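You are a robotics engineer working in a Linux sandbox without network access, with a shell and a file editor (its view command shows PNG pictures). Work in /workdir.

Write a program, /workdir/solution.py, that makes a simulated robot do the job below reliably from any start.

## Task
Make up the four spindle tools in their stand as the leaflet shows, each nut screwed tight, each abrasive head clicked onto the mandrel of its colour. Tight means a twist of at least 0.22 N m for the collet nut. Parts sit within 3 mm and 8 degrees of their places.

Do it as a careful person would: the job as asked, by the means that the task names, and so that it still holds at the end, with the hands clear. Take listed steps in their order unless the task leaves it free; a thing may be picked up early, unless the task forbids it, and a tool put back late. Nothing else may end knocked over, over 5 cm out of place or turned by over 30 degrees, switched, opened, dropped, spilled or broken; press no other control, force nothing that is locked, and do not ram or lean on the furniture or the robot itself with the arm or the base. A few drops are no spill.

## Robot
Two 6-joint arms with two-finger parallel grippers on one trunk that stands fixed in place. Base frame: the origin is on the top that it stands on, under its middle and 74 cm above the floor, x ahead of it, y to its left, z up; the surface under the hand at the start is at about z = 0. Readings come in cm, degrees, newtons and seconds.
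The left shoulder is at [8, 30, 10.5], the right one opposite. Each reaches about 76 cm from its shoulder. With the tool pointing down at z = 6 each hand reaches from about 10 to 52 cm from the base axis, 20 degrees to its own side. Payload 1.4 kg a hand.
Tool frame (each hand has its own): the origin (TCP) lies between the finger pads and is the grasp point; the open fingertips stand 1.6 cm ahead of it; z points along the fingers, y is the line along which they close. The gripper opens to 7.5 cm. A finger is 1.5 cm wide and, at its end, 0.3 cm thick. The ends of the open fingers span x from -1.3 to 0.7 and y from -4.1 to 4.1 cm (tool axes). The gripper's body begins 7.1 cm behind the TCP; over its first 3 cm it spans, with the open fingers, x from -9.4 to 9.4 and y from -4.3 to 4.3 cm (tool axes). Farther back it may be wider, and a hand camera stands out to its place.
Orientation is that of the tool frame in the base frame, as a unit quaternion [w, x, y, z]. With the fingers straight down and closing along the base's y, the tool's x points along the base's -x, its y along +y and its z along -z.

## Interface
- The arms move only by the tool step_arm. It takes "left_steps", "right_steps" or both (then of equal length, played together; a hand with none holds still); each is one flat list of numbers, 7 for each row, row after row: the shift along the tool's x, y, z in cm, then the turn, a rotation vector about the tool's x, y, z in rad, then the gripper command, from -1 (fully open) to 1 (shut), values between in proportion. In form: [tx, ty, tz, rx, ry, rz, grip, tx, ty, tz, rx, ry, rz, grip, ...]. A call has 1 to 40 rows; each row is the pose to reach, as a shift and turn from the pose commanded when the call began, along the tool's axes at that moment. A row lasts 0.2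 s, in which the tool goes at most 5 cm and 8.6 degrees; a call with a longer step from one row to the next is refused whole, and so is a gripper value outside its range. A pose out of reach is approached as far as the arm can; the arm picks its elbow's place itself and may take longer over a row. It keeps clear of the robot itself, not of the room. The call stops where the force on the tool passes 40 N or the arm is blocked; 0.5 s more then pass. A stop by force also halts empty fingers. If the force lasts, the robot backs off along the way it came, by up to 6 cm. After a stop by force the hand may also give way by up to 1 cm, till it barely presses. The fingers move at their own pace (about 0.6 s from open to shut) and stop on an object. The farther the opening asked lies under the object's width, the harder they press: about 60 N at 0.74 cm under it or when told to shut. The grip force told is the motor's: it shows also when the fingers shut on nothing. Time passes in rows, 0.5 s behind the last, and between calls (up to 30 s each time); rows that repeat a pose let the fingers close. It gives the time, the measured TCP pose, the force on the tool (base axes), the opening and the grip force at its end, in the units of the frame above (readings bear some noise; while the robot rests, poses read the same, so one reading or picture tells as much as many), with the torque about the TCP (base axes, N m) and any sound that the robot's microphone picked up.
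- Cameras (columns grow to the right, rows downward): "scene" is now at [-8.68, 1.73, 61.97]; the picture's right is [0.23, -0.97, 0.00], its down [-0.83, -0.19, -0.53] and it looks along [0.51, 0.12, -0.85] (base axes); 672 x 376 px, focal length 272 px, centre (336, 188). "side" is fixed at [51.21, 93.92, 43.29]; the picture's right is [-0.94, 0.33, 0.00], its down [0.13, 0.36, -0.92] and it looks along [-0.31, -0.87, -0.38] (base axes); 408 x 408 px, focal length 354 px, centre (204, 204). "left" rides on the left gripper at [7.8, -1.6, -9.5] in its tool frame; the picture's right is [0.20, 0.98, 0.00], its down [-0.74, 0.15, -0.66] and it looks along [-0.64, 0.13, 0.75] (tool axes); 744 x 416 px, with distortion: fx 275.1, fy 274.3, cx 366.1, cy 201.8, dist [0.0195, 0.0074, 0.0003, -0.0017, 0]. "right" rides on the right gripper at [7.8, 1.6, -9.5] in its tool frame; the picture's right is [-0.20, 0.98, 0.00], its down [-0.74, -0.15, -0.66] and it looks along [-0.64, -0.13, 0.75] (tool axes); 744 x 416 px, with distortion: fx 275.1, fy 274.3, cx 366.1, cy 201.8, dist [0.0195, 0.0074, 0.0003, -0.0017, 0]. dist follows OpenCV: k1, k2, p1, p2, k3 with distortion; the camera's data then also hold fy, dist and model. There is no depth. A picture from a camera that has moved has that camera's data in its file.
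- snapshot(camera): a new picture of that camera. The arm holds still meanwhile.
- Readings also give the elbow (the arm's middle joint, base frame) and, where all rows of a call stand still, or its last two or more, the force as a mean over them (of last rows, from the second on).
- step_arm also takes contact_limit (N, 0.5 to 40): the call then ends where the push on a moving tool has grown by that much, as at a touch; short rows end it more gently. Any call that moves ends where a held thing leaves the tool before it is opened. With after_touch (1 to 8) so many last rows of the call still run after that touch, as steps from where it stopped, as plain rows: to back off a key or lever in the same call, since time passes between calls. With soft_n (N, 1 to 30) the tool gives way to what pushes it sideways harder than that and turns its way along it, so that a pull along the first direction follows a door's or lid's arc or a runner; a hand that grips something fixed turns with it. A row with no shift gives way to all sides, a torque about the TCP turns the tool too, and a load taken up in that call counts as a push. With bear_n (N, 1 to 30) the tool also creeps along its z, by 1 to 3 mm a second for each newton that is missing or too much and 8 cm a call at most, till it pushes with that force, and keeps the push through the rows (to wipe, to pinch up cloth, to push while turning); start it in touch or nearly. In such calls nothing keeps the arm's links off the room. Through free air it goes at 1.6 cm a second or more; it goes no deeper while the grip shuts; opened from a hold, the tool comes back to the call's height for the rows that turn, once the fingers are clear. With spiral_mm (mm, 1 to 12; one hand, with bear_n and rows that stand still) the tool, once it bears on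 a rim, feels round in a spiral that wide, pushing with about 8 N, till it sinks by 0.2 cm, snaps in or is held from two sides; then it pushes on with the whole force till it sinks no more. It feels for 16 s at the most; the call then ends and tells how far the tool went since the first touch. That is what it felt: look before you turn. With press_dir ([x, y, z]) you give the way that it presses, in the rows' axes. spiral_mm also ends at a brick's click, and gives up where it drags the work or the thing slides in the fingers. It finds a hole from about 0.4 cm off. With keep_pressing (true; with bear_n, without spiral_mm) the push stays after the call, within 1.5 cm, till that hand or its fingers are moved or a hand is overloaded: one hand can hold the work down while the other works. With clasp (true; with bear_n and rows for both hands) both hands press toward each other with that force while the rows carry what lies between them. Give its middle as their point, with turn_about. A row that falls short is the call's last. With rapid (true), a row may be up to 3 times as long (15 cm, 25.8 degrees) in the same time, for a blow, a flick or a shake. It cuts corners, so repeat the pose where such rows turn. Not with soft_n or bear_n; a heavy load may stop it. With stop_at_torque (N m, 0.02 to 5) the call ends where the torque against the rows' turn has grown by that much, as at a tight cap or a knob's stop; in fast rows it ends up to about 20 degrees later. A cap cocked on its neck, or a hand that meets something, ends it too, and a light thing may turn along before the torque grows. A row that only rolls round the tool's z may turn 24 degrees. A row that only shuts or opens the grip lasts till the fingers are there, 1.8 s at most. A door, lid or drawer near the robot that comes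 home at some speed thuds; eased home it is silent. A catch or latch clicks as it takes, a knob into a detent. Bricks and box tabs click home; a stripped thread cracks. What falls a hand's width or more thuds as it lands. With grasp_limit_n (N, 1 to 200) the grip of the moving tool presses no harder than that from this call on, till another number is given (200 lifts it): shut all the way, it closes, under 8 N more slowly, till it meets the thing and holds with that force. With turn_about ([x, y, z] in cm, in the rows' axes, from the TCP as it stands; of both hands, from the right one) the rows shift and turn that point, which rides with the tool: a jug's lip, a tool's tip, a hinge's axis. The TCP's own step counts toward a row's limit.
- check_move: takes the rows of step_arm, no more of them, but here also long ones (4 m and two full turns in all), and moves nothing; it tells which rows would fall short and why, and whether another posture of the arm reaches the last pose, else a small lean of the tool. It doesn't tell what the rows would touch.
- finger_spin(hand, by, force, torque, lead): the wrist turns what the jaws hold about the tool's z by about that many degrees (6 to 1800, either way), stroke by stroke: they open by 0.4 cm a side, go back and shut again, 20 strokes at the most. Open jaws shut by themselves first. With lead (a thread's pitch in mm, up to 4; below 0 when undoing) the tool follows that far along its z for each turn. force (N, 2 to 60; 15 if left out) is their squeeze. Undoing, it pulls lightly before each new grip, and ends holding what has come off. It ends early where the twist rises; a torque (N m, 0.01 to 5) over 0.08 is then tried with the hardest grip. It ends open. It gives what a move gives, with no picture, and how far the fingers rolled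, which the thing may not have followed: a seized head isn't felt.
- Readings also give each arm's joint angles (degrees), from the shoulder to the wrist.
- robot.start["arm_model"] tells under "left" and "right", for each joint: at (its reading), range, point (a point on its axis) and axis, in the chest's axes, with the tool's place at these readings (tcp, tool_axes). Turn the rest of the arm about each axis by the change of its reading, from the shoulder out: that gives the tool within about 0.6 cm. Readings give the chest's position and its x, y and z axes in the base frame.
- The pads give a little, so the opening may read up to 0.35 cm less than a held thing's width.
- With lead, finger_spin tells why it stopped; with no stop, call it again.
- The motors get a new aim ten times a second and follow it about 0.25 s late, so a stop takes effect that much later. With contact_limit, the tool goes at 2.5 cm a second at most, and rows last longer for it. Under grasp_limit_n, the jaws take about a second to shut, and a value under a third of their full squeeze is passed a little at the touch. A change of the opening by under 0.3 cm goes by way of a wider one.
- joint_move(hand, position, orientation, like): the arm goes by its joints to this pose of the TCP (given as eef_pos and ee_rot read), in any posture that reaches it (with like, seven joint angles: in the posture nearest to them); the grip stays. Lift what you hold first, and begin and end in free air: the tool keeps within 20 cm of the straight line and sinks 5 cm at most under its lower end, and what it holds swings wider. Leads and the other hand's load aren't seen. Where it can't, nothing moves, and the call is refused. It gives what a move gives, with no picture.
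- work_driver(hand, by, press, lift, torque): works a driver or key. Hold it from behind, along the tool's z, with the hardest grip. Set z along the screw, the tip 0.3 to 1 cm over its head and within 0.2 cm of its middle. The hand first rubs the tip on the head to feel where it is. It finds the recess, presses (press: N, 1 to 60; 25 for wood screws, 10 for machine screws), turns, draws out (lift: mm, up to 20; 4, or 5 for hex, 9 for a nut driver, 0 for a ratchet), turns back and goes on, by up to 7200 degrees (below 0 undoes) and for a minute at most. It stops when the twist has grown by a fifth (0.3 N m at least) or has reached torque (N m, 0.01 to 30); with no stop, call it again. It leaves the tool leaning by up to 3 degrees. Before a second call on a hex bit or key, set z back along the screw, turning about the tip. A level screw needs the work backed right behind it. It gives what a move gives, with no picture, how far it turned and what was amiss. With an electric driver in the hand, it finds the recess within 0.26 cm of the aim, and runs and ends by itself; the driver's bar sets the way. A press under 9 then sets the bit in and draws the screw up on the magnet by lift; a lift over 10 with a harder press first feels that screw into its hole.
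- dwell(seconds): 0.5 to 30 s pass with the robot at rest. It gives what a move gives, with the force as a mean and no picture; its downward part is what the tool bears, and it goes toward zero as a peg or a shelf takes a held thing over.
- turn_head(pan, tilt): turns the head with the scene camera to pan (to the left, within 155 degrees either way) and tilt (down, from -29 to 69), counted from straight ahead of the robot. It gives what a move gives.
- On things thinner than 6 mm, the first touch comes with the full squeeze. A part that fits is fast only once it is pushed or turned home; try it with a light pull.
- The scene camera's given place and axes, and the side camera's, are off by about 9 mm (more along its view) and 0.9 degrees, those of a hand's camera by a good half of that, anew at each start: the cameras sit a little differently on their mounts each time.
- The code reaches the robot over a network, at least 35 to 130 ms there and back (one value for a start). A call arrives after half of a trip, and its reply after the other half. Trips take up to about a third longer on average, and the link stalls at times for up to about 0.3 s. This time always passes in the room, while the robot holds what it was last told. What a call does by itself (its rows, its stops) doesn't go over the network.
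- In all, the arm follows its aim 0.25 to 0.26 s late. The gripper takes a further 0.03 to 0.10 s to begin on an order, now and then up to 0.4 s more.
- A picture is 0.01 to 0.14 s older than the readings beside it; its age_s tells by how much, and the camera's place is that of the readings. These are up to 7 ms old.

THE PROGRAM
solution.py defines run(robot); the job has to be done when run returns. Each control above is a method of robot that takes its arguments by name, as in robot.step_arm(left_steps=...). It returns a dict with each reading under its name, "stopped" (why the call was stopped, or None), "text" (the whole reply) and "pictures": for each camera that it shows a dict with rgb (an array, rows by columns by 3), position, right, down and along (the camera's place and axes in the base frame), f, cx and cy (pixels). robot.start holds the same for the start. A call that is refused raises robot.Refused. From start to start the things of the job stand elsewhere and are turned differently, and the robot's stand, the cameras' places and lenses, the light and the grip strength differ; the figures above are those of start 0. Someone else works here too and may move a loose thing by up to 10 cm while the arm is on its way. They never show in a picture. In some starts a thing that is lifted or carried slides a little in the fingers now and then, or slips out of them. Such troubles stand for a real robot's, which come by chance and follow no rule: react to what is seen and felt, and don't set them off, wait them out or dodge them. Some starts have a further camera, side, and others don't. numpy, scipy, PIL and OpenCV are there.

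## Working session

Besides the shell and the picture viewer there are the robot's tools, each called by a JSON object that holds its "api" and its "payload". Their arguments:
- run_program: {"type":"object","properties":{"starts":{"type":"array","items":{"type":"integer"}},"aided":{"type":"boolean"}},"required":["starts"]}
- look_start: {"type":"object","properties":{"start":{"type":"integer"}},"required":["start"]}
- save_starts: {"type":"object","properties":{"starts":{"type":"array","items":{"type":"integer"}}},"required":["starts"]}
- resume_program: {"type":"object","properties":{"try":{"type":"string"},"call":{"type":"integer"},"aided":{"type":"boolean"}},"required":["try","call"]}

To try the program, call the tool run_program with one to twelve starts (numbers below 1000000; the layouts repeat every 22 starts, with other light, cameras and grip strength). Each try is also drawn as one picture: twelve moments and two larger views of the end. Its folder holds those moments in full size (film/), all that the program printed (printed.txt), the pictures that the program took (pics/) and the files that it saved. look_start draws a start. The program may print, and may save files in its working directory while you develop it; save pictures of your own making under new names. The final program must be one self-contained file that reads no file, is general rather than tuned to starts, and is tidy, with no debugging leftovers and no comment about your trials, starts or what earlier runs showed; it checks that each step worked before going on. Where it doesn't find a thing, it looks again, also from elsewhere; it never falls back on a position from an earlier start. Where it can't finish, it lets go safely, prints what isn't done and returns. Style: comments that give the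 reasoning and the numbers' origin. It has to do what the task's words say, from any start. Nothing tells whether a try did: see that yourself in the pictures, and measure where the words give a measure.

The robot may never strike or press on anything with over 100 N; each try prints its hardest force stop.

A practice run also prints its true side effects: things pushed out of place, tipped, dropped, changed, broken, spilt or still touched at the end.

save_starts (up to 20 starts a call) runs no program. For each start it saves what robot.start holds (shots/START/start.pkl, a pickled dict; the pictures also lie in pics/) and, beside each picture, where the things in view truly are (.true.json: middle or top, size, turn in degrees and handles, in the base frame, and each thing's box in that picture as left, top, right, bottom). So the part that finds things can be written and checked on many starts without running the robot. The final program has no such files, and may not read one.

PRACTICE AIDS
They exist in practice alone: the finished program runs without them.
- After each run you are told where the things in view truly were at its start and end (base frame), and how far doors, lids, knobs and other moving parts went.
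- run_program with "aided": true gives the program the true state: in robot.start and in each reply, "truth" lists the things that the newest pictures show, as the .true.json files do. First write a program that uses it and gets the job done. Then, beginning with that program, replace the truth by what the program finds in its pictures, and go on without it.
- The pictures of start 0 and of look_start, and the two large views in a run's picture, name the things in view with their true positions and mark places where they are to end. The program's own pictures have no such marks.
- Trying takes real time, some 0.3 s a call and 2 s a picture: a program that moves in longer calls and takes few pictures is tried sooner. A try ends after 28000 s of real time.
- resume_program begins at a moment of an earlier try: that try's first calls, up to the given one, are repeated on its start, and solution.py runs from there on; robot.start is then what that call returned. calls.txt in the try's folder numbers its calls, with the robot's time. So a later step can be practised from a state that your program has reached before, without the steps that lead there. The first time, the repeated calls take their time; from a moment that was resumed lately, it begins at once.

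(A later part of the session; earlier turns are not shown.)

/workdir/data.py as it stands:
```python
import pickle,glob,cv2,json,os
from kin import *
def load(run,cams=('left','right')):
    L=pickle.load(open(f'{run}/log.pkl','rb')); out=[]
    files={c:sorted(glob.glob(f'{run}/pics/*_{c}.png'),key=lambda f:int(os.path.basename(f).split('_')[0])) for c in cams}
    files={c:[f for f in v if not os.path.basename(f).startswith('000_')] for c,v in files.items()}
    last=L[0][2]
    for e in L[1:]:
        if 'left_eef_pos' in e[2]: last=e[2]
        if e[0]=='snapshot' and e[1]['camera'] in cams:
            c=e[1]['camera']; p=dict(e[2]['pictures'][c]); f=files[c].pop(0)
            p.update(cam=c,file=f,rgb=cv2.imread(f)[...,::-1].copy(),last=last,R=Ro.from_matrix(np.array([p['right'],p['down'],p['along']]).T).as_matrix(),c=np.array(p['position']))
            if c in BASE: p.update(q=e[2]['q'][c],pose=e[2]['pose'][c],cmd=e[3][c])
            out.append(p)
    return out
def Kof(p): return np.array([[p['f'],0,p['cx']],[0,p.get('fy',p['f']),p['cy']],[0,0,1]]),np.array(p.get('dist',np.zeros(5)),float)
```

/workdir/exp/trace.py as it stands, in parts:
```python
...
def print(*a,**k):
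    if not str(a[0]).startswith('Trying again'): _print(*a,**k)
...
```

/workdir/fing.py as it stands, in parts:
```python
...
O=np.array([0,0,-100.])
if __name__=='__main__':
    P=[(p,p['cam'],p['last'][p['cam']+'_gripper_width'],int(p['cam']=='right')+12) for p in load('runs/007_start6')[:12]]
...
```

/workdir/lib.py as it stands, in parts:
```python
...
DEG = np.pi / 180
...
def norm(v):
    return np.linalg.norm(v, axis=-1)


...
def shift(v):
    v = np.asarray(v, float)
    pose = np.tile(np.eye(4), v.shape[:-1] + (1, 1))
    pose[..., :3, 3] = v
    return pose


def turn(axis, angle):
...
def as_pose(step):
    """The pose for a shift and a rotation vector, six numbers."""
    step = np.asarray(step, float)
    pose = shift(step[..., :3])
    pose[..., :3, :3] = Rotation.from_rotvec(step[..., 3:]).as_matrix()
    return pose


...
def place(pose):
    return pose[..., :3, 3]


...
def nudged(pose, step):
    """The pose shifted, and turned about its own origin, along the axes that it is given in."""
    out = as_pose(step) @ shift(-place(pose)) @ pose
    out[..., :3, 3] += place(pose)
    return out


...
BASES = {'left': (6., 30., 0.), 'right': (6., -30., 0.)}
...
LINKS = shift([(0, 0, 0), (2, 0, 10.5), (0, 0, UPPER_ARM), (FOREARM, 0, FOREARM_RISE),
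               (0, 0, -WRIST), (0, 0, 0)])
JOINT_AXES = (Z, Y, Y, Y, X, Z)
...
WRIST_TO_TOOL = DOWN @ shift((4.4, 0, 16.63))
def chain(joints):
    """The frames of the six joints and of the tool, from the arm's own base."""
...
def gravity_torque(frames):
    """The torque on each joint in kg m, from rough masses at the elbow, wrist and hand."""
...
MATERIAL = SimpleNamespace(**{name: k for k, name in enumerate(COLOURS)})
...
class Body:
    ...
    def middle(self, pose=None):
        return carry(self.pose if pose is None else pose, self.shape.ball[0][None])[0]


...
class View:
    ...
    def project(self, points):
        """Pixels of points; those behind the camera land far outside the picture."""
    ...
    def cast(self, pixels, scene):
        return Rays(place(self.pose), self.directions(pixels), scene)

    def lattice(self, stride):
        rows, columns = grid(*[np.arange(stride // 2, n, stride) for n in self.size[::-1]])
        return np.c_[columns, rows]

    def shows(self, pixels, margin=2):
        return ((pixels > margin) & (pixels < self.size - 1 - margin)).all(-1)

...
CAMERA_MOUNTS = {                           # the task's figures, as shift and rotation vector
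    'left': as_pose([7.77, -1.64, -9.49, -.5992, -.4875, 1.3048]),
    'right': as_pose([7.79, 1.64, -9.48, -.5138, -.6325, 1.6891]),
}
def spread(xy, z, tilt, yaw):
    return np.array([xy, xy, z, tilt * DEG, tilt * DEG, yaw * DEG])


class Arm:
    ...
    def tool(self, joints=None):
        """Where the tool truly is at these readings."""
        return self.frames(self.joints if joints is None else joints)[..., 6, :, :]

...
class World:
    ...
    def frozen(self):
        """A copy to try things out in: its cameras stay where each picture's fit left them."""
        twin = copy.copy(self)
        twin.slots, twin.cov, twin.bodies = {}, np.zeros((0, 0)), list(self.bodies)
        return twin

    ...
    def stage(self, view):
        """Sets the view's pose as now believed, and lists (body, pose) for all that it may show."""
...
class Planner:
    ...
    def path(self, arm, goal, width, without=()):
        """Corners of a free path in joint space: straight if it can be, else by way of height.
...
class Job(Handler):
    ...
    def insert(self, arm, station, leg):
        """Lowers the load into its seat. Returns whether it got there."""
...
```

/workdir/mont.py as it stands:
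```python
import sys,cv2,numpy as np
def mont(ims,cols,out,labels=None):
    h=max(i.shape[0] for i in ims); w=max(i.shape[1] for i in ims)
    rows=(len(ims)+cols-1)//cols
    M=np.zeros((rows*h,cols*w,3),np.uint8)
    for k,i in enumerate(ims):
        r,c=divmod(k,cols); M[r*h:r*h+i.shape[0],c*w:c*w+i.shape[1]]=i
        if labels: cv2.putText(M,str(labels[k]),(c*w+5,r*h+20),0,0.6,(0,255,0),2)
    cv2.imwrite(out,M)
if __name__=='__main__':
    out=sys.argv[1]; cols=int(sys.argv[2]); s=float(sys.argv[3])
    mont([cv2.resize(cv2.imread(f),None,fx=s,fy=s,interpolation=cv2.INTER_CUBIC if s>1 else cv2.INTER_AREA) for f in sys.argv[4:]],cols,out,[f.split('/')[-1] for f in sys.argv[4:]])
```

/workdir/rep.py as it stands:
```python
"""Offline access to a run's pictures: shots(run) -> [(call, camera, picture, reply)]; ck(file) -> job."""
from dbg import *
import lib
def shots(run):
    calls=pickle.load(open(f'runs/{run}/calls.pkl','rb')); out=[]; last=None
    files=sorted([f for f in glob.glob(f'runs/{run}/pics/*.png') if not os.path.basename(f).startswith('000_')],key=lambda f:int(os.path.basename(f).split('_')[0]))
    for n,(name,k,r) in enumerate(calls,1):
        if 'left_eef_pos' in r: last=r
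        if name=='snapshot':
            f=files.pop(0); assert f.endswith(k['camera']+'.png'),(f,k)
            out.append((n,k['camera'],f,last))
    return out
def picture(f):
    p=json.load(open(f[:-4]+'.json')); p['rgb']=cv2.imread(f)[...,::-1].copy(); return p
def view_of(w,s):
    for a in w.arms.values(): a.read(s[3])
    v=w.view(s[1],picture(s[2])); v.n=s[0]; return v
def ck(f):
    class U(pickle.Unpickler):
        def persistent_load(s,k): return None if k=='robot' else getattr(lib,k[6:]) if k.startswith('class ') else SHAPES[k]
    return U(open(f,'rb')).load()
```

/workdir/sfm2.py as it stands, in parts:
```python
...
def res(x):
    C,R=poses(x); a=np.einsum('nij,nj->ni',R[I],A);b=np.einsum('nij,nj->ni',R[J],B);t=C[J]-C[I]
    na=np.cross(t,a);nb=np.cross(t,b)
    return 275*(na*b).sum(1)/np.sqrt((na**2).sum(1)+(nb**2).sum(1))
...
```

```bash
cd /workdir && export OMP_NUM_THREADS=1 && cat > cal2.py <<'EOF'
"""batch fits of kinematic error models to vision-only camera poses"""
from dbg import *
from scipy.optimize import least_squares
def chain2(q,E):
    frames,frame=[],np.eye(4)
    for k,axis in enumerate(JOINT_AXES):
        frame=frame@LINKS[k]@shift(E[k])@turn(axis,q[...,k]); frames.append(frame)
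    return frame@WRIST_TO_TOOL
SAG0=np.array([0,-.4,-.6,-4.8,-8.5,0])*DEG
def model(kind,name,q,g,p):
    zero,sag,base,mount,ex=p[:6],p[6:12]+SAG0,p[12:18],p[18:24],p[24:]
    E=np.zeros((6,3))
    if kind=='links': E=ex[:18].reshape(6,3)
    qq=q+zero+sag*g
    if kind=='gain': qq=qq+ex[:6]*(q-np.array([0,25,-12,-13,0,0])*DEG)
    T=chain2(qq,E)
    if kind=='tcp':   # wrist zeros turn about the tcp
        T[:,:3,3]=place(chain2(q+zero*np.array([1,1,1,0,0,0])+sag*g,E))
    if kind=='tcpall':
        T[:,:3,3]=place(chain2(q+sag*g,E))
    if kind=='tcpsag':
        T[:,:3,3]=place(chain2(q+(zero+sag*g)*np.array([1,1,1,0,0,0]),E))
    return shift(BASES[name])@as_pose(base)@T@nudged(CAMERA_MOUNTS[name],mount)
def fit(kind,name,D,bsd=3):
    q=np.array([d[2] for d in D]); g=gravity_torque(chain(q)); C=np.array([d[3] for d in D])
    W=np.array([np.linalg.inv(np.linalg.cholesky(d[4]+np.diag(np.r_[[.06]*3,[.12*DEG]*3]**2))) for d in D])
    sd=np.r_[np.array([2,2,2,4,4,4])*DEG,np.array([1e-3,.4,.4,2,3,1e-3])*DEG,spread(bsd,bsd,1,1),spread(.45,.55,.35,.35)]
    sd=np.r_[sd,{'links':np.full(18,1.),'gain':np.full(6,.03)}.get(kind,[])]
    def err(p):
        M=model(kind,name,q,g,p*sd); return np.c_[place(C)-place(M),Rotation.from_matrix(C[:,:3,:3]@np.swapaxes(M[:,:3,:3],1,2)).as_rotvec()]
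    def res(p):
        r=np.einsum('nij,nj->ni',W,err(p)); n=norm(r)[:,None]; return np.r_[(r/(1+(n/5)**2)**.25).ravel(),p]
    s=least_squares(res,np.zeros(len(sd))); e=err(s.x); return s,s.x*sd,e
if __name__=='__main__':
  for f in sorted(glob.glob('tmp/cal_023*.pkl')):
    A=pickle.load(open(f,'rb'))
    for name in BASES:
        D=[d for d in A if d[1]==name and d[5]>250]
        if len(D)<8: continue
        print(f,name,len(D))
        for kind in sys.argv[1:]:
            s,p,e=fit(kind,name,D)
            print(f'  {kind:7s} chi{2*s.cost:7.0f} pos {np.median(norm(e[:,:3])):.2f}/{np.percentile(norm(e[:,:3]),90):.2f} rot {np.median(norm(e[:,3:]))/DEG:.2f}/{np.percentile(norm(e[:,3:]),90)/DEG:.2f}','z',p[:6]/DEG,'s',(p[6:12]+SAG0)[1:5]/DEG,'b',p[12:15],p[15:18]/DEG,p[24:] if kind!='links' else '')
EOF
python cal2.py plain tcp tcpall tcpsag gain links
```

```text
tmp/cal_023_start0.pkl left 185
  plain   chi   3359 pos 0.19/0.41 rot 0.37/0.99 z [ 1.08 -0.23 -0.02  7.86 -1.1   0.77] s [-0.5  -1.21 -0.64 -5.5 ] b [ 3.28 -0.15 -0.57] [ 0.16 -0.26  0.27] []
  tcp     chi   7669 pos 0.50/0.89 rot 0.49/1.10 z [ 0.96 -3.29  8.56  2.75 -1.02  0.95] s [ -2.01   0.88 -13.52   2.38] b [ 3.23 -0.36  1.57] [ 0.18 -0.23  0.24] []
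  tcpall  chi  11168 pos 0.62/1.24 rot 0.56/1.21 z [-0.15  0.08  0.08  0.32 -0.89  1.  ] s [  0.3  -14.11 -10.22  -0.02] b [ 3.05 -0.54  2.4 ] [ 0.06 -0.33  1.25] []
  tcpsag  chi   8013 pos 0.53/0.97 rot 0.46/1.01 z [ 0.91 -3.31  7.86  3.06 -1.14  1.03] s [-1.6  -0.6   1.43 -5.19] b [ 3.18 -0.33  1.46] [ 0.26 -0.18  0.23] []
  gain    chi   3287 pos 0.19/0.40 rot 0.36/0.95 z [ 1.07 -0.37  0.04  7.75 -1.09  0.78] s [ -0.75  -0.96  -1.75 -21.76] b [ 3.27 -0.14 -0.56] [ 0.17 -0.25  0.27] [-0.   -0.    0.01  0.    0.02 -0.  ]
  links   chi   3067 pos 0.16/0.36 rot 0.37/0.93 z [ 0.85  0.31  0.79  6.65 -1.1   1.04] s [-0.37 -1.03 -0.79 -6.88] b [ 3.   -0.18 -0.57] [ 0.21 -0.3   0.21] 
tmp/cal_023_start0.pkl right 107
  plain   chi    293 pos 0.07/0.12 rot 0.18/0.27 z [ 0.05  0.14 -0.58 -0.6   0.76 -3.02] s [-0.46 -1.21 -6.06 -9.43] b [ 0.27 -0.35 -0.07] [-0.03 -0.9   0.01] []
  tcp     chi    602 pos 0.12/0.29 rot 0.19/0.30 z [ 0.2   0.44 -1.21 -0.14  0.77 -3.22] s [-0.3  -1.16 -4.69 -7.84] b [ 0.24 -0.29 -0.23] [-0.08 -0.94  0.05] []
  tcpall  chi    676 pos 0.13/0.29 rot 0.20/0.31 z [-0.15  0.02  0.02  0.07  0.8  -3.14] s [-0.56  0.88 -3.97 -7.12] b [ 0.3  -0.29 -0.32] [-0.11 -0.88  0.3 ] []
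  tcpsag  chi    603 pos 0.11/0.30 rot 0.19/0.30 z [ 0.21  0.36 -1.16 -0.12  0.76 -3.24] s [-0.35 -1.15 -5.15 -8.09] b [ 0.25 -0.29 -0.37] [-0.08 -0.93  0.05] []
  gain    chi    279 pos 0.07/0.12 rot 0.17/0.27 z [ 0.07  0.06 -0.63 -0.58  0.77 -3.03] s [-0.64 -1.08 -6.22 -9.69] b [ 0.25 -0.36 -0.09] [-0.03 -0.91  0.02] [-0. -0.  0. -0.  0. -0.]
  links   chi    289 pos 0.07/0.12 rot 0.18/0.27 z [ 0.06 -0.06 -0.25 -0.7   0.78 -3.04] s [-0.42 -1.19 -5.92 -9.19] b [ 0.24 -0.31 -0.08] [-0.05 -0.91  0.02] 
tmp/cal_023_start10.pkl left 147
  plain   chi    643 pos 0.06/0.12 rot 0.18/0.34 z [-0.32  0.25 -0.18  1.27  0.82  2.15] s [-0.42 -0.57 -3.37 -9.78] b [ 0.85 -0.09 -0.19] [-0.06 -0.95 -0.08] []
  tcp     chi   1043 pos 0.11/0.24 rot 0.19/0.38 z [-0.16 -0.08  1.56  0.21  0.74  1.97] s [ -0.63   0.24  -5.02 -12.16] b [ 0.82 -0.06  0.2 ] [-0.13 -0.96 -0.04] []
  tcpall  chi   1121 pos 0.12/0.25 rot 0.18/0.35 z [-0.16  0.05  0.05  0.19  0.78  2.08] s [ -0.5   -2.35  -4.1  -12.73] b [ 0.8  -0.09  0.18] [-0.13 -0.98 -0.16] []
  tcpsag  chi   1130 pos 0.13/0.26 rot 0.19/0.36 z [-0.17 -0.15  1.57  0.18  0.78  1.97] s [ -0.64   0.04  -3.57 -10.72] b [ 0.83 -0.05  0.06] [-0.14 -0.93 -0.04] []
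  gain    chi    633 pos 0.06/0.12 rot 0.17/0.32 z [-0.32  0.15 -0.14  1.14  0.82  2.15] s [-0.51 -0.74 -4.44 -7.35] b [ 0.86 -0.09 -0.14] [-0.06 -0.93 -0.08] [ 0. -0.  0.  0. -0.  0.]
  links   chi    639 pos 0.06/0.12 rot 0.17/0.34 z [-0.33  0.2   0.1   1.04  0.82  2.16] s [-0.38 -0.58 -3.56 -9.87] b [ 0.77 -0.08 -0.15] [-0.06 -0.95 -0.08] 
tmp/cal_023_start10.pkl right 39
  plain   chi    130 pos 0.07/0.15 rot 0.19/0.31 z [-0.45  0.12 -0.46  0.59  1.31  3.15] s [-0.32 -0.68 -4.82 -7.5 ] b [ 0.29 -0.21 -0.15] [-0.26 -0.8  -0.11] []
  tcp     chi    400 pos 0.17/0.43 rot 0.19/0.33 z [-0.33  0.31  0.17 -0.    1.45  2.94] s [-0.13 -0.39 -6.03 -5.8 ] b [ 0.18 -0.09  0.07] [-0.42 -0.91 -0.08] []
  tcpall  chi    406 pos 0.16/0.43 rot 0.20/0.34 z [-0.13  0.03  0.03  0.14  1.49  3.02] s [-0.26 -0.68 -5.21 -5.1 ] b [ 0.2  -0.11 -0.04] [-0.45 -0.85 -0.37] []
  tcpsag  chi    419 pos 0.18/0.43 rot 0.19/0.35 z [-0.29  0.22  0.22 -0.01  1.46  2.9 ] s [-0.14 -0.52 -4.5  -6.51] b [ 0.21 -0.11 -0.08] [-0.45 -0.92 -0.07] []
  gain    chi    126 pos 0.07/0.15 rot 0.17/0.30 z [-0.41  0.03 -0.43  0.43  1.32  3.12] s [-0.43 -0.78 -6.04 -9.43] b [ 0.27 -0.24 -0.1 ] [-0.29 -0.78 -0.1 ] [-0. -0.  0.  0.  0.  0.]
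  links   chi    125 pos 0.07/0.15 rot 0.18/0.31 z [-0.44  0.06 -0.06  0.33  1.33  3.13] s [-0.25 -0.58 -4.91 -7.7 ] b [ 0.27 -0.2  -0.14] [-0.28 -0.81 -0.11] 
tmp/cal_023_start3.pkl left 180
  plain   chi    573 pos 0.07/0.13 rot 0.17/0.26 z [ 0.11  0.17 -0.57  2.87 -0.34 -0.26] s [-0.43 -1.05 -5.35 -8.44] b [ 1.21  0.17 -0.35] [-0.   -0.84  0.03] []
  tcp     chi   1649 pos 0.17/0.28 rot 0.23/0.38 z [ 0.04 -0.88  3.04  0.88 -0.32 -0.14] s [ -1.01   0.55 -11.39  -6.18] b [1.18 0.15 0.42] [ 0.01 -0.84  0.01] []
  tcpall  chi   2314 pos 0.21/0.37 rot 0.23/0.35 z [ 0.1   0.05  0.05  0.2  -0.31 -0.26] s [ -0.39  -4.82 -10.37  -6.59] b [1.1  0.11 0.68] [-0.03 -0.86  0.04] []
  tcpsag  chi   1947 pos 0.19/0.34 rot 0.21/0.34 z [-0.01 -0.94  2.69  0.94 -0.35 -0.07] s [-0.9  -0.38 -4.39 -9.23] b [1.18 0.19 0.28] [ 0.06 -0.83 -0.  ] []
  gain    chi    542 pos 0.07/0.12 rot 0.17/0.26 z [ 0.11  0.12 -0.58  2.8  -0.34 -0.25] s [-0.57 -0.99 -6.11 -6.45] b [ 1.18  0.18 -0.33] [ 0.01 -0.84  0.03] [-0. -0.  0.  0. -0.  0.]
  links   chi    547 pos 0.06/0.12 rot 0.18/0.26 z [ 0.07  0.2   0.15  2.21 -0.33 -0.22] s [-0.36 -0.95 -5.28 -8.8 ] b [ 1.09  0.15 -0.32] [ 0.01 -0.84  0.02] 
tmp/cal_023_start3.pkl right 126
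  plain   chi    415 pos 0.06/0.13 rot 0.18/0.29 z [ 0.33  0.86 -0.73  2.26 -1.31  2.6 ] s [-0.45 -0.93 -6.09 -8.44] b [ 1.12  0.44 -0.25] [ 0.07 -1.37  0.08] []
  tcp     chi   1748 pos 0.25/0.45 rot 0.24/0.34 z [ 0.17 -0.35  1.66  0.86 -1.36  2.82] s [ -0.98  -0.65 -12.06  -9.94] b [1.16 0.27 0.21] [ 0.13 -1.29  0.04] []
  tcpall  chi   1790 pos 0.25/0.45 rot 0.24/0.36 z [ 0.5   0.13  0.13  0.52 -1.38  2.59] s [ -0.78  -3.32 -12.89 -10.32] b [1.06 0.35 0.24] [ 0.12 -1.36 -0.05] []
  tcpsag  chi   1982 pos 0.28/0.48 rot 0.23/0.32 z [ 0.21 -0.74  1.84  1.09 -1.34  2.75] s [-1.03 -0.56 -9.34 -6.33] b [ 1.17  0.24 -0.1 ] [ 0.04 -1.21  0.05] []
  gain    chi    410 pos 0.06/0.12 rot 0.19/0.30 z [ 0.33  0.93 -0.72  2.21 -1.31  2.6 ] s [-0.44 -0.87 -6.65 -9.02] b [ 1.12  0.44 -0.23] [ 0.07 -1.37  0.08] [ 0.  0.  0.  0.  0. -0.]
  links   chi    406 pos 0.07/0.12 rot 0.18/0.30 z [ 0.32  0.51  0.21  1.78 -1.31  2.61] s [-0.41 -0.79 -5.58 -8.54] b [ 1.    0.39 -0.26] [ 0.07 -1.38  0.08] 
```

```bash
cd /workdir && export OMP_NUM_THREADS=1 && cat > tmp/c3.py <<'EOF'
import sys; sys.path.insert(0,'/workdir')
from cal2 import *
q0=np.array([0,24.6,-12.3,-12.3,0,0])*DEG
for f in sorted(glob.glob('tmp/cal_023*.pkl')):
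    A=pickle.load(open(f,'rb'))
    for name in BASES:
        D=[d for d in A if d[1]==name and d[5]>250]
        s,p,e=fit('plain',name,D)
        g=gravity_torque(chain(q0))
        T0=chain(q0)[6]; T=as_pose(p[12:18])@chain(q0+p[:6]+(p[6:12]+SAG0)*g)[6]
        print(f,name,'tip err',place(T)-place(T0),'g',g, 'mount',p[18:21],p[21:24]/DEG)
EOF
python tmp/c3.py; for r in 023_start1 023_start2 023_start4 023_start5 023_start8 021_start6; do python - <<EOF
from rep import *
run='$r'; cks=sorted(int(f.split('_')[-1][:-3]) for f in glob.glob(f'runs/{run}/leg_*.ck'))
w=ck(f'runs/{run}/leg_{cks[-1]}.ck').world
q0=np.array([0,24.6,-12.3,-12.3,0,0])*DEG
for a in w.arms.values(): print(run,a.name,a.errors[:6]/DEG,a.errors[7:11]/DEG,a.errors[18:21],a.errors[21:24]/DEG,'tip',place(a.tool(q0))-place(chain(q0)[6])-BASES[a.name])
EOF
done
```

```text
tmp/cal_023_start0.pkl left tip err [-0.26  0.16  0.09] g [ 0.   -0.9  -0.55  0.01  0.    0.  ] mount [-0.37  0.48  0.71] [-0.17 -0.28 -0.06]
tmp/cal_023_start0.pkl right tip err [0.34 0.15 0.08] g [ 0.   -0.9  -0.55  0.01  0.    0.  ] mount [-0.42 -0.32 -0.17] [ 0.24 -0.29  0.06]
tmp/cal_023_start10.pkl left tip err [ 0.11 -0.23  0.07] g [ 0.   -0.9  -0.55  0.01  0.    0.  ] mount [0.32 0.33 0.67] [-0.47  0.02 -0.06]
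tmp/cal_023_start10.pkl right tip err [-0.05 -0.35  0.17] g [ 0.   -0.9  -0.55  0.01  0.    0.  ] mount [ 0.1  -0.26  0.34] [ 0.53 -0.31  0.01]
tmp/cal_023_start3.pkl left tip err [-0.13  0.17  0.07] g [ 0.   -0.9  -0.55  0.01  0.    0.  ] mount [-0.38  0.71  0.65] [-0.31 -0.12 -0.08]
tmp/cal_023_start3.pkl right tip err [0.04 0.08 0.12] g [ 0.   -0.9  -0.55  0.01  0.    0.  ] mount [-0.22  0.17  0.21] [ 0.08 -0.44 -0.05]
023_start1 left [ 0.17  0.08 -0.65  0.08  0.84  5.47] [-0.47 -0.68 -5.67 -8.17] [-0.2   0.36 -0.1 ] [-0.03 -0.96  0.03] tip [-0.26  0.31  0.28]
023_start1 right [ 0.23  0.49 -1.01 -0.23  0.04 -7.27] [-0.59 -0.69 -5.14 -9.24] [-0.17 -0.57 -0.02] [-0.01 -0.97 -0.01] tip [0.04 0.2  0.22]
023_start2 left [-0.72  0.51 -0.14 -0.53  1.17 -2.15] [-0.36 -0.76 -6.32 -9.53] [ 0.48 -0.42  0.1 ] [-0.22 -1.25 -0.07] tip [ 0.35 -0.26  0.26]
023_start2 right [ 0.07 -0.21 -0.03  2.44 -1.72 -0.43] [ -0.3   -0.8   -6.34 -11.2 ] [ 1.1  -0.13 -0.05] [ 0.05 -0.56 -0.02] tip [-0.09 -0.7   0.21]
023_start4 left [-0.36  0.52 -0.57 -1.11  0.81 -0.26] [-0.51 -1.07 -5.25 -9.18] [-0.16 -0.24  0.04] [-0.06 -1.28  0.05] tip [ 0.11 -0.16  0.18]
023_start4 right [-0.48  0.89 -0.88 -0.57  0.99 -1.34] [-0.3  -0.55 -5.7  -6.49] [-0.29 -0.39  0.06] [-0.23 -0.97 -0.06] tip [ 0.05 -0.32  0.13]
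023_start5 left [-0.43  0.48 -0.44  1.14  1.34 -4.13] [-0.55 -0.74 -5.99 -7.65] [ 0.86 -0.42 -0.03] [-0.28 -1.04 -0.08] tip [ 0.27 -0.09  0.13]
023_start5 right [-0.18  0.05 -0.21  2.9  -0.57 -2.81] [-0.44 -0.66 -5.3  -9.  ] [ 1.33 -0.11 -0.16] [-0.06 -0.82 -0.07] tip [-0.01 -0.11  0.22]
023_start8 left [ 0.53 -0.15 -0.52  4.41 -1.1   0.61] [ -0.56  -1.09  -3.69 -11.7 ] [ 1.56  0.13 -0.31] [-0.28 -0.68  0.2 ] tip [-0.43  0.22  0.27]
023_start8 right [ 0.76  0.53 -0.21  0.73 -2.   -0.7 ] [-0.25 -0.62 -4.98 -9.69] [ 0.75  0.05 -0.08] [ 0.07 -1.11  0.06] tip [0.18 0.06 0.2 ]
021_start6 left [-0.66 -0.3  -0.2  -0.58  3.27 -0.26] [ -0.31  -0.83  -7.91 -10.18] [-0.14 -0.33  0.14] [-0.08 -0.33 -0.11] tip [-0.04  0.26  0.27]
021_start6 right [ 0.91 -0.24 -0.11  1.31 -2.47  0.5 ] [-0.44 -0.8  -6.48 -8.73] [ 0.83  0.19 -0.07] [ 0.13 -0.62  0.13] tip [ 0.07 -0.03  0.25]
```

```bash
cd /workdir && for s in 0 1 2 3 4 5 8 10; do echo "== $s"; grep -m1 '^STOCK' runs/023_start$s/log.txt | sed 's/ y-\?[0-9.]*//g; s/ t0\.[0-9]//g' | cut -c1-900; grep 'search felt' runs/023_start$s/log.txt | head -3 | cut -c1-250; done
```

```text
== 0
STOCK stand (33.13,12.63,-0.00) | block (35.94,40.18,-0.00) | long strip (40.81,-17.67,0.00) | short strip (23.92,41.63,0.00) | rack (32.80,-16.92,0.00) | leaflet (60.34,12.53,0.00) | router bit (32.82,-19.15,0.42) | red mandrel (32.76,-10.13,0.42) | blue mandrel (32.85,-23.67,0.43) |ellow mandrel (32.77,-14.66,0.41) | chuck (39.54,19.36,-0.01) | chuck (14.82,50.13,-0.00) | chuck (27.67,27.92,0.00) | flap wheel (52.14,-3.55,-0.00) | disc pad (48.47,3.09,0.00) | nut (17.18,-9.34,0.00) | nut (12.52,10.29,0.00) | nut (20.95,15.19,0.00) | nut (24.88,-27.80,-0.00) | collet (41.73,25.98,-0.00) | collet (52.60,27.35,-0.00) | collet (49.82,35.06,-0.00) | collet (17.00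,21.20,-0.00) | chuck (23.95,38.84,2.24) t85.6 MISSING {'felt bob': 1}
  search felt bob 2s (19,76,2.0) t96 g3 m3294127473.3 s0.05 | (8,-38,1.1) t69 g3 m3172445725.8 s0.03 | (10,44,0.4) t11 g4 m14.5 s0.00 | (-1,64,1.4) t34 g1 m1233596833.8 s0.00
  search felt bob 2s (-1,22,0.6) t27 g4 m4057106095.9 s0.03 | (15,-25,0.5) t14 g5 m5058633588.2 s0.01 | (17,21,1.3) t75 g3 m9.3 s0.12 | (14,19,0.0) t0 g3 m3.3 s0.00 | (-5,21,2.0) t97 g5 m5231155980.0 s0.00
  search felt bob 1s (0,28,1.0) t66 g2 m1957213835.5 s0.23 | (10,50,-0.0) t0 g2 m2337889215.2 s0.01 | (73,36,1.9) t18 g28 m23.2 s0.02 | (12,20,0.7) t19 g4 m4332590248.7 s0.00 | (-4,27,2.1) t98 g2 m0.8 s0.00
== 1
STOCK stand (33.10,-27.41,-0.00) | block (36.08,0.13,0.00) | short strip (24.04,1.60,0.00) | long strip (40.68,-57.76,0.00) | rack (32.66,-56.95,0.00) | leaflet (53.67,-27.00,0.00) | router bit (32.67,-59.20,0.40) | red mandrel (32.65,-50.20,0.40) | blue mandrel (32.68,-63.70,0.40) |ellow mandrel (32.66,-54.70,0.40) | chuck (44.72,-19.53,0.00) | chuck (22.08,-21.67,0.00) | chuck (37.56,21.11,0.00) | chuck (51.26,3.84,0.00) | flap wheel (41.43,-28.64,0.00) | disc pad (52.15,-55.50,0.00) | nut (15.23,-49.42,0.00) | nut (7.18,-58.04,0.00) | nut (13.83,-39.09,0.00) | nut (28.74,-72.13,0.00) | collet (17.13,-9.25,0.00) | collet (28.53,14.69,0.00) | collet (34.85,-7.82,1.44) t99.0 | collet (57.08,1.17,0.00) | felt bob (46.69,-38.57,0.00) MISSING {}
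  search felt bob 1s (47,-39,-0.0) t0 g28 m2.3 s0.69 | (1,34,0.5) t21 g2 m16.7 s0.00 | (7,-39,0.0) t0 g1 m1107025339.9 s0.00
== 2
STOCK stand (33.11,-7.88,-0.00) | block (36.33,19.62,-0.00) | long strip (40.40,-38.29,0.00) | rack (32.40,-37.42,0.00) | leaflet (58.42,-13.52,0.00) | router bit (32.38,-39.67,0.40) | red mandrel (32.46,-30.67,0.40) | blue mandrel (32.34,-44.17,0.40) |ellow mandrel (32.42,-35.17,0.40) | chuck (39.00,-9.48,0.00) | chuck (25.63,-17.80,0.00) | chuck (57.27,29.28,0.00) | chuck (20.89,-3.71,0.00) | flap wheel (18.63,-53.66,0.00) | disc pad (42.76,-17.77,0.00) | nut (18.44,-44.67,0.00) | nut (37.09,-53.61,0.00) | nut (24.51,-35.31,0.00) | nut (48.01,-38.90,0.00) | collet (11.26,-1.78,0.00) | collet (12.71,21.65,0.00) | collet (35.38,30.59,0.00) | collet (45.03,-7.77,0.00) | felt bob (32.62,-29.04,0.84) t55.3 MISSING {}
  search felt bob 3s (33,-29,0.8) t55 g160 m788.8 s0.57 | (32,-27,0.0) t0 g172 m21.6 s0.44 | (24,18,2.4) t104 g124 m3.6 s0.16 | (25,17,0.6) t30 g51 m3.5 s0.05 | (25,21,1.1) t50 g58 m3.4 s0.03
  search felt bob 0s (32,-27,0.6) t15 g20 m19776644068.1 s0.37 | (32,-29,1.4) t82 g28 m65.0 s0.39 | (30,-23,1.6) t87 g20 m10.3 s0.27 | (32,-28,0.0) t0 g5 m4.6 s0.07 | (33,-29,0.8) t56 g11 m10540323766.7 s0.00
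  search felt bob 1s (33,-29,0.8) t55 g29 m28873053184.8 s0.19 | (32,-27,-0.0) t0 g55 m62.8 s0.52 | (32,-24,1.3) t63 g69 m15.0 s0.19
== 3
STOCK stand (32.96,12.63,0.00) | block (35.90,40.18,0.00) | long strip (40.58,-17.70,0.00) | rack (32.55,-16.91,0.00) | leaflet (53.43,16.46,0.00) | router bit (32.54,-19.14,0.40) | red mandrel (32.51,-10.14,0.43) | blue mandrel (32.54,-23.64,0.42) |ellow mandrel (32.49,-14.64,0.42) | chuck (22.95,35.92,2.23) t90.4 | chuck (24.03,22.59,0.00) | chuck (13.31,42.23,0.00) | chuck (42.65,21.59,0.00) | flap wheel (45.18,13.55,-0.01) | disc pad (24.53,2.80,-0.01) | nut (43.57,-3.48,0.00) | nut (19.56,-14.32,0.01) | nut (40.88,-36.89,-0.00) | nut (54.90,-14.86,-0.00) | collet (14.43,52.24,-0.00) | collet (13.37,7.22,0.00) | collet (40.09,52.20,-0.00) | collet (39.26,27.53,0.00) MISSING {'felt bob': 1}
  search felt bob 3s (24,43,0.5) t20 g47 m3.6 s0.23 | (24,46,0.7) t37 g76 m4.0 s0.19 | (24,38,2.5) t106 g145 m3.2 s0.12 | (24,41,1.8) t93 g146 m3.7 s0.09 | (24,49,0.6) t26 g55 m3.1 s0.08
  search felt bob 2s (74,-28,1.4) t28 g49 m34.9 s0.12 | (24,39,1.9) t94 g37 m3.4 s0.11 | (25,46,3.0) t114 g67 m3.7 s0.04 | (24,42,0.8) t34 g8 m2.9 s0.03 | (32,55,0.4) t18 g1 m11.3 s0.00
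  search felt bob 2s (25,45,2.3) t101 g117 m3.8 s0.13 | (25,41,2.7) t108 g95 m3.6 s0.10 | (25,42,1.3) t45 g47 m3.4 s0.07 | (24,50,0.5) t19 g35 m3.6 s0.06 | (24,46,1.0) t38 g45 m3.7 s0.01
== 4
STOCK stand (33.15,22.28,-0.00) | block (36.23,49.79,-0.00) | short strip (24.23,51.32,-0.00) | rack (32.58,-7.24,0.00) | long strip (40.58,-8.07,0.00) | leaflet (58.10,24.39,0.00) | router bit (32.54,-9.46,0.39) | red mandrel (32.59,-0.47,0.42) | blue mandrel (32.59,-13.95,0.42) |ellow mandrel (32.54,-4.95,0.41) | chuck (51.92,32.86,-0.00) | chuck (31.19,66.03,0.00) | chuck (43.71,22.07,-0.00) | chuck (32.94,41.70,0.08) t23.9 | flap wheel (14.04,16.40,-0.00) | disc pad (20.75,7.45,0.00) | nut (27.73,15.25,0.00) | nut (57.29,-11.34,-0.00) | nut (46.02,-22.25,-0.00) | collet (23.52,66.64,0.00) | collet (24.79,25.82,0.00) | collet (47.03,56.37,-0.00) | collet (9.09,44.35,0.00) | nut (46.97,2.71,0.00) | felt bob (19.30,-13.00,0.00) MISSING {}
  search felt bob 1s (3,39,0.7) t11 g1 m1.6 s0.03 | (4,-39,0.0) t0 g1 m534873168.0 s0.00 | (9,-38,1.7) t90 g4 m4494133199.4 s0.00 | (3,-38,0.8) t48 g1 m551176000.5 s0.00
  search felt bob 1s (19,-13,0.0) t0 g11 m1.7 s0.82 | (9,17,1.4) t12 g3 m2967691633.2 s0.00
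== 5
STOCK stand (33.11,-17.62,0.00) | block (36.25,9.89,0.00) | short strip (24.24,11.46,0.00) | rack (32.48,-47.16,0.00) | long strip (40.49,-48.02,0.00) | leaflet (55.73,-22.10,-0.00) | router bit (32.44,-49.42,0.40) | red mandrel (32.50,-40.39,0.43) | blue mandrel (32.44,-53.91,0.40) |ellow mandrel (32.46,-44.91,0.41) | chuck (30.01,23.20,0.75) t77.2 | chuck (39.97,-10.75,0.00) | chuck (20.90,-13.62,0.00) | chuck (49.43,-10.14,0.00) | flap wheel (39.28,-17.66,-0.00) | disc pad (38.79,-49.68,0.74) | nut (21.49,-5.36,0.00) | nut (18.07,-47.48,0.00) | nut (6.93,-53.07,-0.00) | nut (51.86,-49.38,0.01) | collet (51.13,19.58,-0.00) | collet (13.00,1.24,-0.00) | collet (39.75,-1.35,-0.00) | collet (24.46,15.93,0.75) | felt bob (14.88,-20.14,0.00) MISSING {}
  search felt bob 1s (17,-81,2.2) t101 g4 m3741692683.0 s0.01
  search felt bob 1s (15,-20,-0.0) t0 g9 m1.7 s0.85 | (-2,38,1.6) t87 g1 m8.4 s0.25 | (7,-65,0.0) t0 g3 m3225223438.9 s0.00
== 8
STOCK stand (32.91,17.67,-0.00) | block (35.75,45.21,0.00) | short strip (23.75,46.64,0.00) | long strip (40.57,-12.60,0.00) | rack (32.57,-11.84,0.00) | leaflet (50.08,15.89,0.00) | router bit (32.57,-14.09,0.40) | red mandrel (32.54,-5.12,0.41) | blue mandrel (32.58,-18.62,0.40) |ellow mandrel (32.54,-9.60,0.40) | chuck (23.63,22.49,-0.00) | chuck (12.68,55.26,0.00) | chuck (38.53,24.44,-0.00) | chuck (43.28,56.55,-0.00) | flap wheel (23.64,12.45,-0.00) | disc pad (15.19,-0.69,-0.00) | nut (38.60,15.90,-0.00) | nut (16.30,-15.06,0.00) | nut (40.58,-29.57,-0.00) | nut (52.91,-14.02,0.00) | collet (13.39,16.54,-0.00) | collet (50.21,45.88,-0.00) | collet (27.81,28.23,-0.00) | collet (13.13,43.18,0.00) | felt bob (53.62,-20.40,0.00) MISSING {}
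  search felt bob 1s (66,38,0.0) t0 g22 m266.8 s0.00 | (12,13,0.0) t0 g13 m13.6 s0.00 | (2,20,0.4) t9 g3 m5.5 s0.00 | (68,37,0.7) t40 g14 m14492223297.7 s0.00
  search felt bob 1s (5,-21,1.3) t23 g7 m6593017008.9 s0.04 | (54,-20,-0.0) t0 g16 m3.2 s0.83 | (12,13,0.4) t9 g10 m7.2 s0.00 | (67,35,1.0) t57 g8 m8475386938.5 s0.00 | (0,31,1.1) t72 g2 m2081343064.2 s0.00
== 10
STOCK stand (33.11,12.24,0.00) | block (36.19,39.75,0.00) | long strip (40.53,-18.13,0.00) | rack (32.52,-17.30,0.00) | leaflet (57.68,5.99,0.00) | router bit (32.51,-19.57,0.39) | red mandrel (32.48,-10.52,0.45) | blue mandrel (32.48,-24.03,0.41) |ellow mandrel (32.47,-15.03,0.43) | chuck (26.15,21.44,0.00) | chuck (41.82,9.63,-0.00) | chuck (27.10,53.78,-0.00) | chuck (48.19,18.77,0.00) | flap wheel (41.56,-2.82,-0.01) | disc pad (49.49,-10.45,-0.00) | nut (23.38,1.06,0.00) | nut (17.50,12.31,0.00) | nut (28.32,-35.58,0.00) | nut (53.87,-19.48,-0.00) | collet (53.43,44.08,-0.00) | collet (37.34,54.64,0.00) | collet (38.74,23.36,0.00) | collet (13.04,34.19,-0.00) MISSING {'felt bob': 1}
  search felt bob 3s (24,40,2.5) t104 g232 m3.8 s0.14 | (25,47,0.9) t51 g102 m3.3 s0.14 | (24,43,1.2) t62 g130 m3.3 s0.12 | (25,42,0.8) t21 g59 m3.6 s0.09 | (24,45,2.0) t96 g187 m3.7 s0.08
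  search felt bob 1s (25,38,2.7) t108 g101 m3.8 s0.11 | (73,-29,1.6) t21 g33 m8.0 s0.07 | (41,64,1.0) t12 g5 m5435462101.1 s0.00 | (41,68,0.6) t17 g5 m5132656733.8 s0.00
  search felt bob 3s (24,45,1.6) t89 g94 m3.7 s0.08 | (24,36,0.8) t23 g24 m3.2 s0.09 | (24,41,1.5) t71 g87 m3.6 s0.07 | (25,41,2.5) t105 g102 m3.5 s0.05 | (24,45,1.5) t77 g64 m3.5 s0.05
```

```bash
cd /workdir && export OMP_NUM_THREADS=1 && cat > top.py <<'EOF'
"""top.py RUN out.png [z]: top-down mosaic of a survey's hand views (closest steep view per pixel)"""
from rep import *
def mosaic(job,z=0.5,S=7):
    w=job.world; sy=place(job.stand.pose)[1]
    xs=np.arange(72,-6,-1/S); ys=np.arange(sy+66,sy-66,-1/S); P=np.stack(np.broadcast_arrays(xs[:,None],ys[None],z),-1)
    best=np.zeros(P.shape[:2]); I=np.zeros(P.shape,np.uint8)
    for v in job.views:
        if not v.fitted: continue
        sc=w.frozen().stage(v); u=v.project(P).astype(np.float32); d=place(v.pose)-P; q=(d[...,2]/norm(d))**3/norm(d)*v.shows(u)
        m=v.cast(v.lattice(4),sc); m=((m.material==MATERIAL.robot)|(m.material==MATERIAL.finger)).reshape(-1,len(np.arange(2,v.size[0],4))).astype(np.float32)
        q*=cv2.remap(m,u/4-.5,None,cv2.INTER_LINEAR)<.01
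        J=cv2.remap(v.rgb,u,None,cv2.INTER_LINEAR)/w.table_colour[v.camera]*np.array([190,180,160]); k=q>best; I[k]=J[k].clip(0,255); best[k]=q[k]
    I=np.ascontiguousarray(I[...,::-1])
    for b in w.bodies:
        m=b.middle(); cv2.putText(I,b.kind[:3],(int((ys[0]-m[1])*S)+12,int((xs[0]-m[0])*S)-8),0,.4,(0,0,255),1)
    for x in range(0,72,10): cv2.putText(I,str(x),(0,int((xs[0]-x)*S)),0,.35,(0,255,0),1)
    for y in range(-100,100,10): cv2.putText(I,str(y),(int((ys[0]-y)*S),10),0,.35,(0,255,0),1)
    return I
if __name__=='__main__':
    out=[]
    for run in sys.argv[2:]:
        job=ck(glob.glob(f'runs/{run}/survey_*.ck')[0]); out.append(mosaic(job))
    cv2.imwrite(sys.argv[1],np.vstack([o[:540,:920] for o in out]))
EOF
python top.py tmp/top.png 023_start0 023_start3 023_start10
```

```text
(no output)
```

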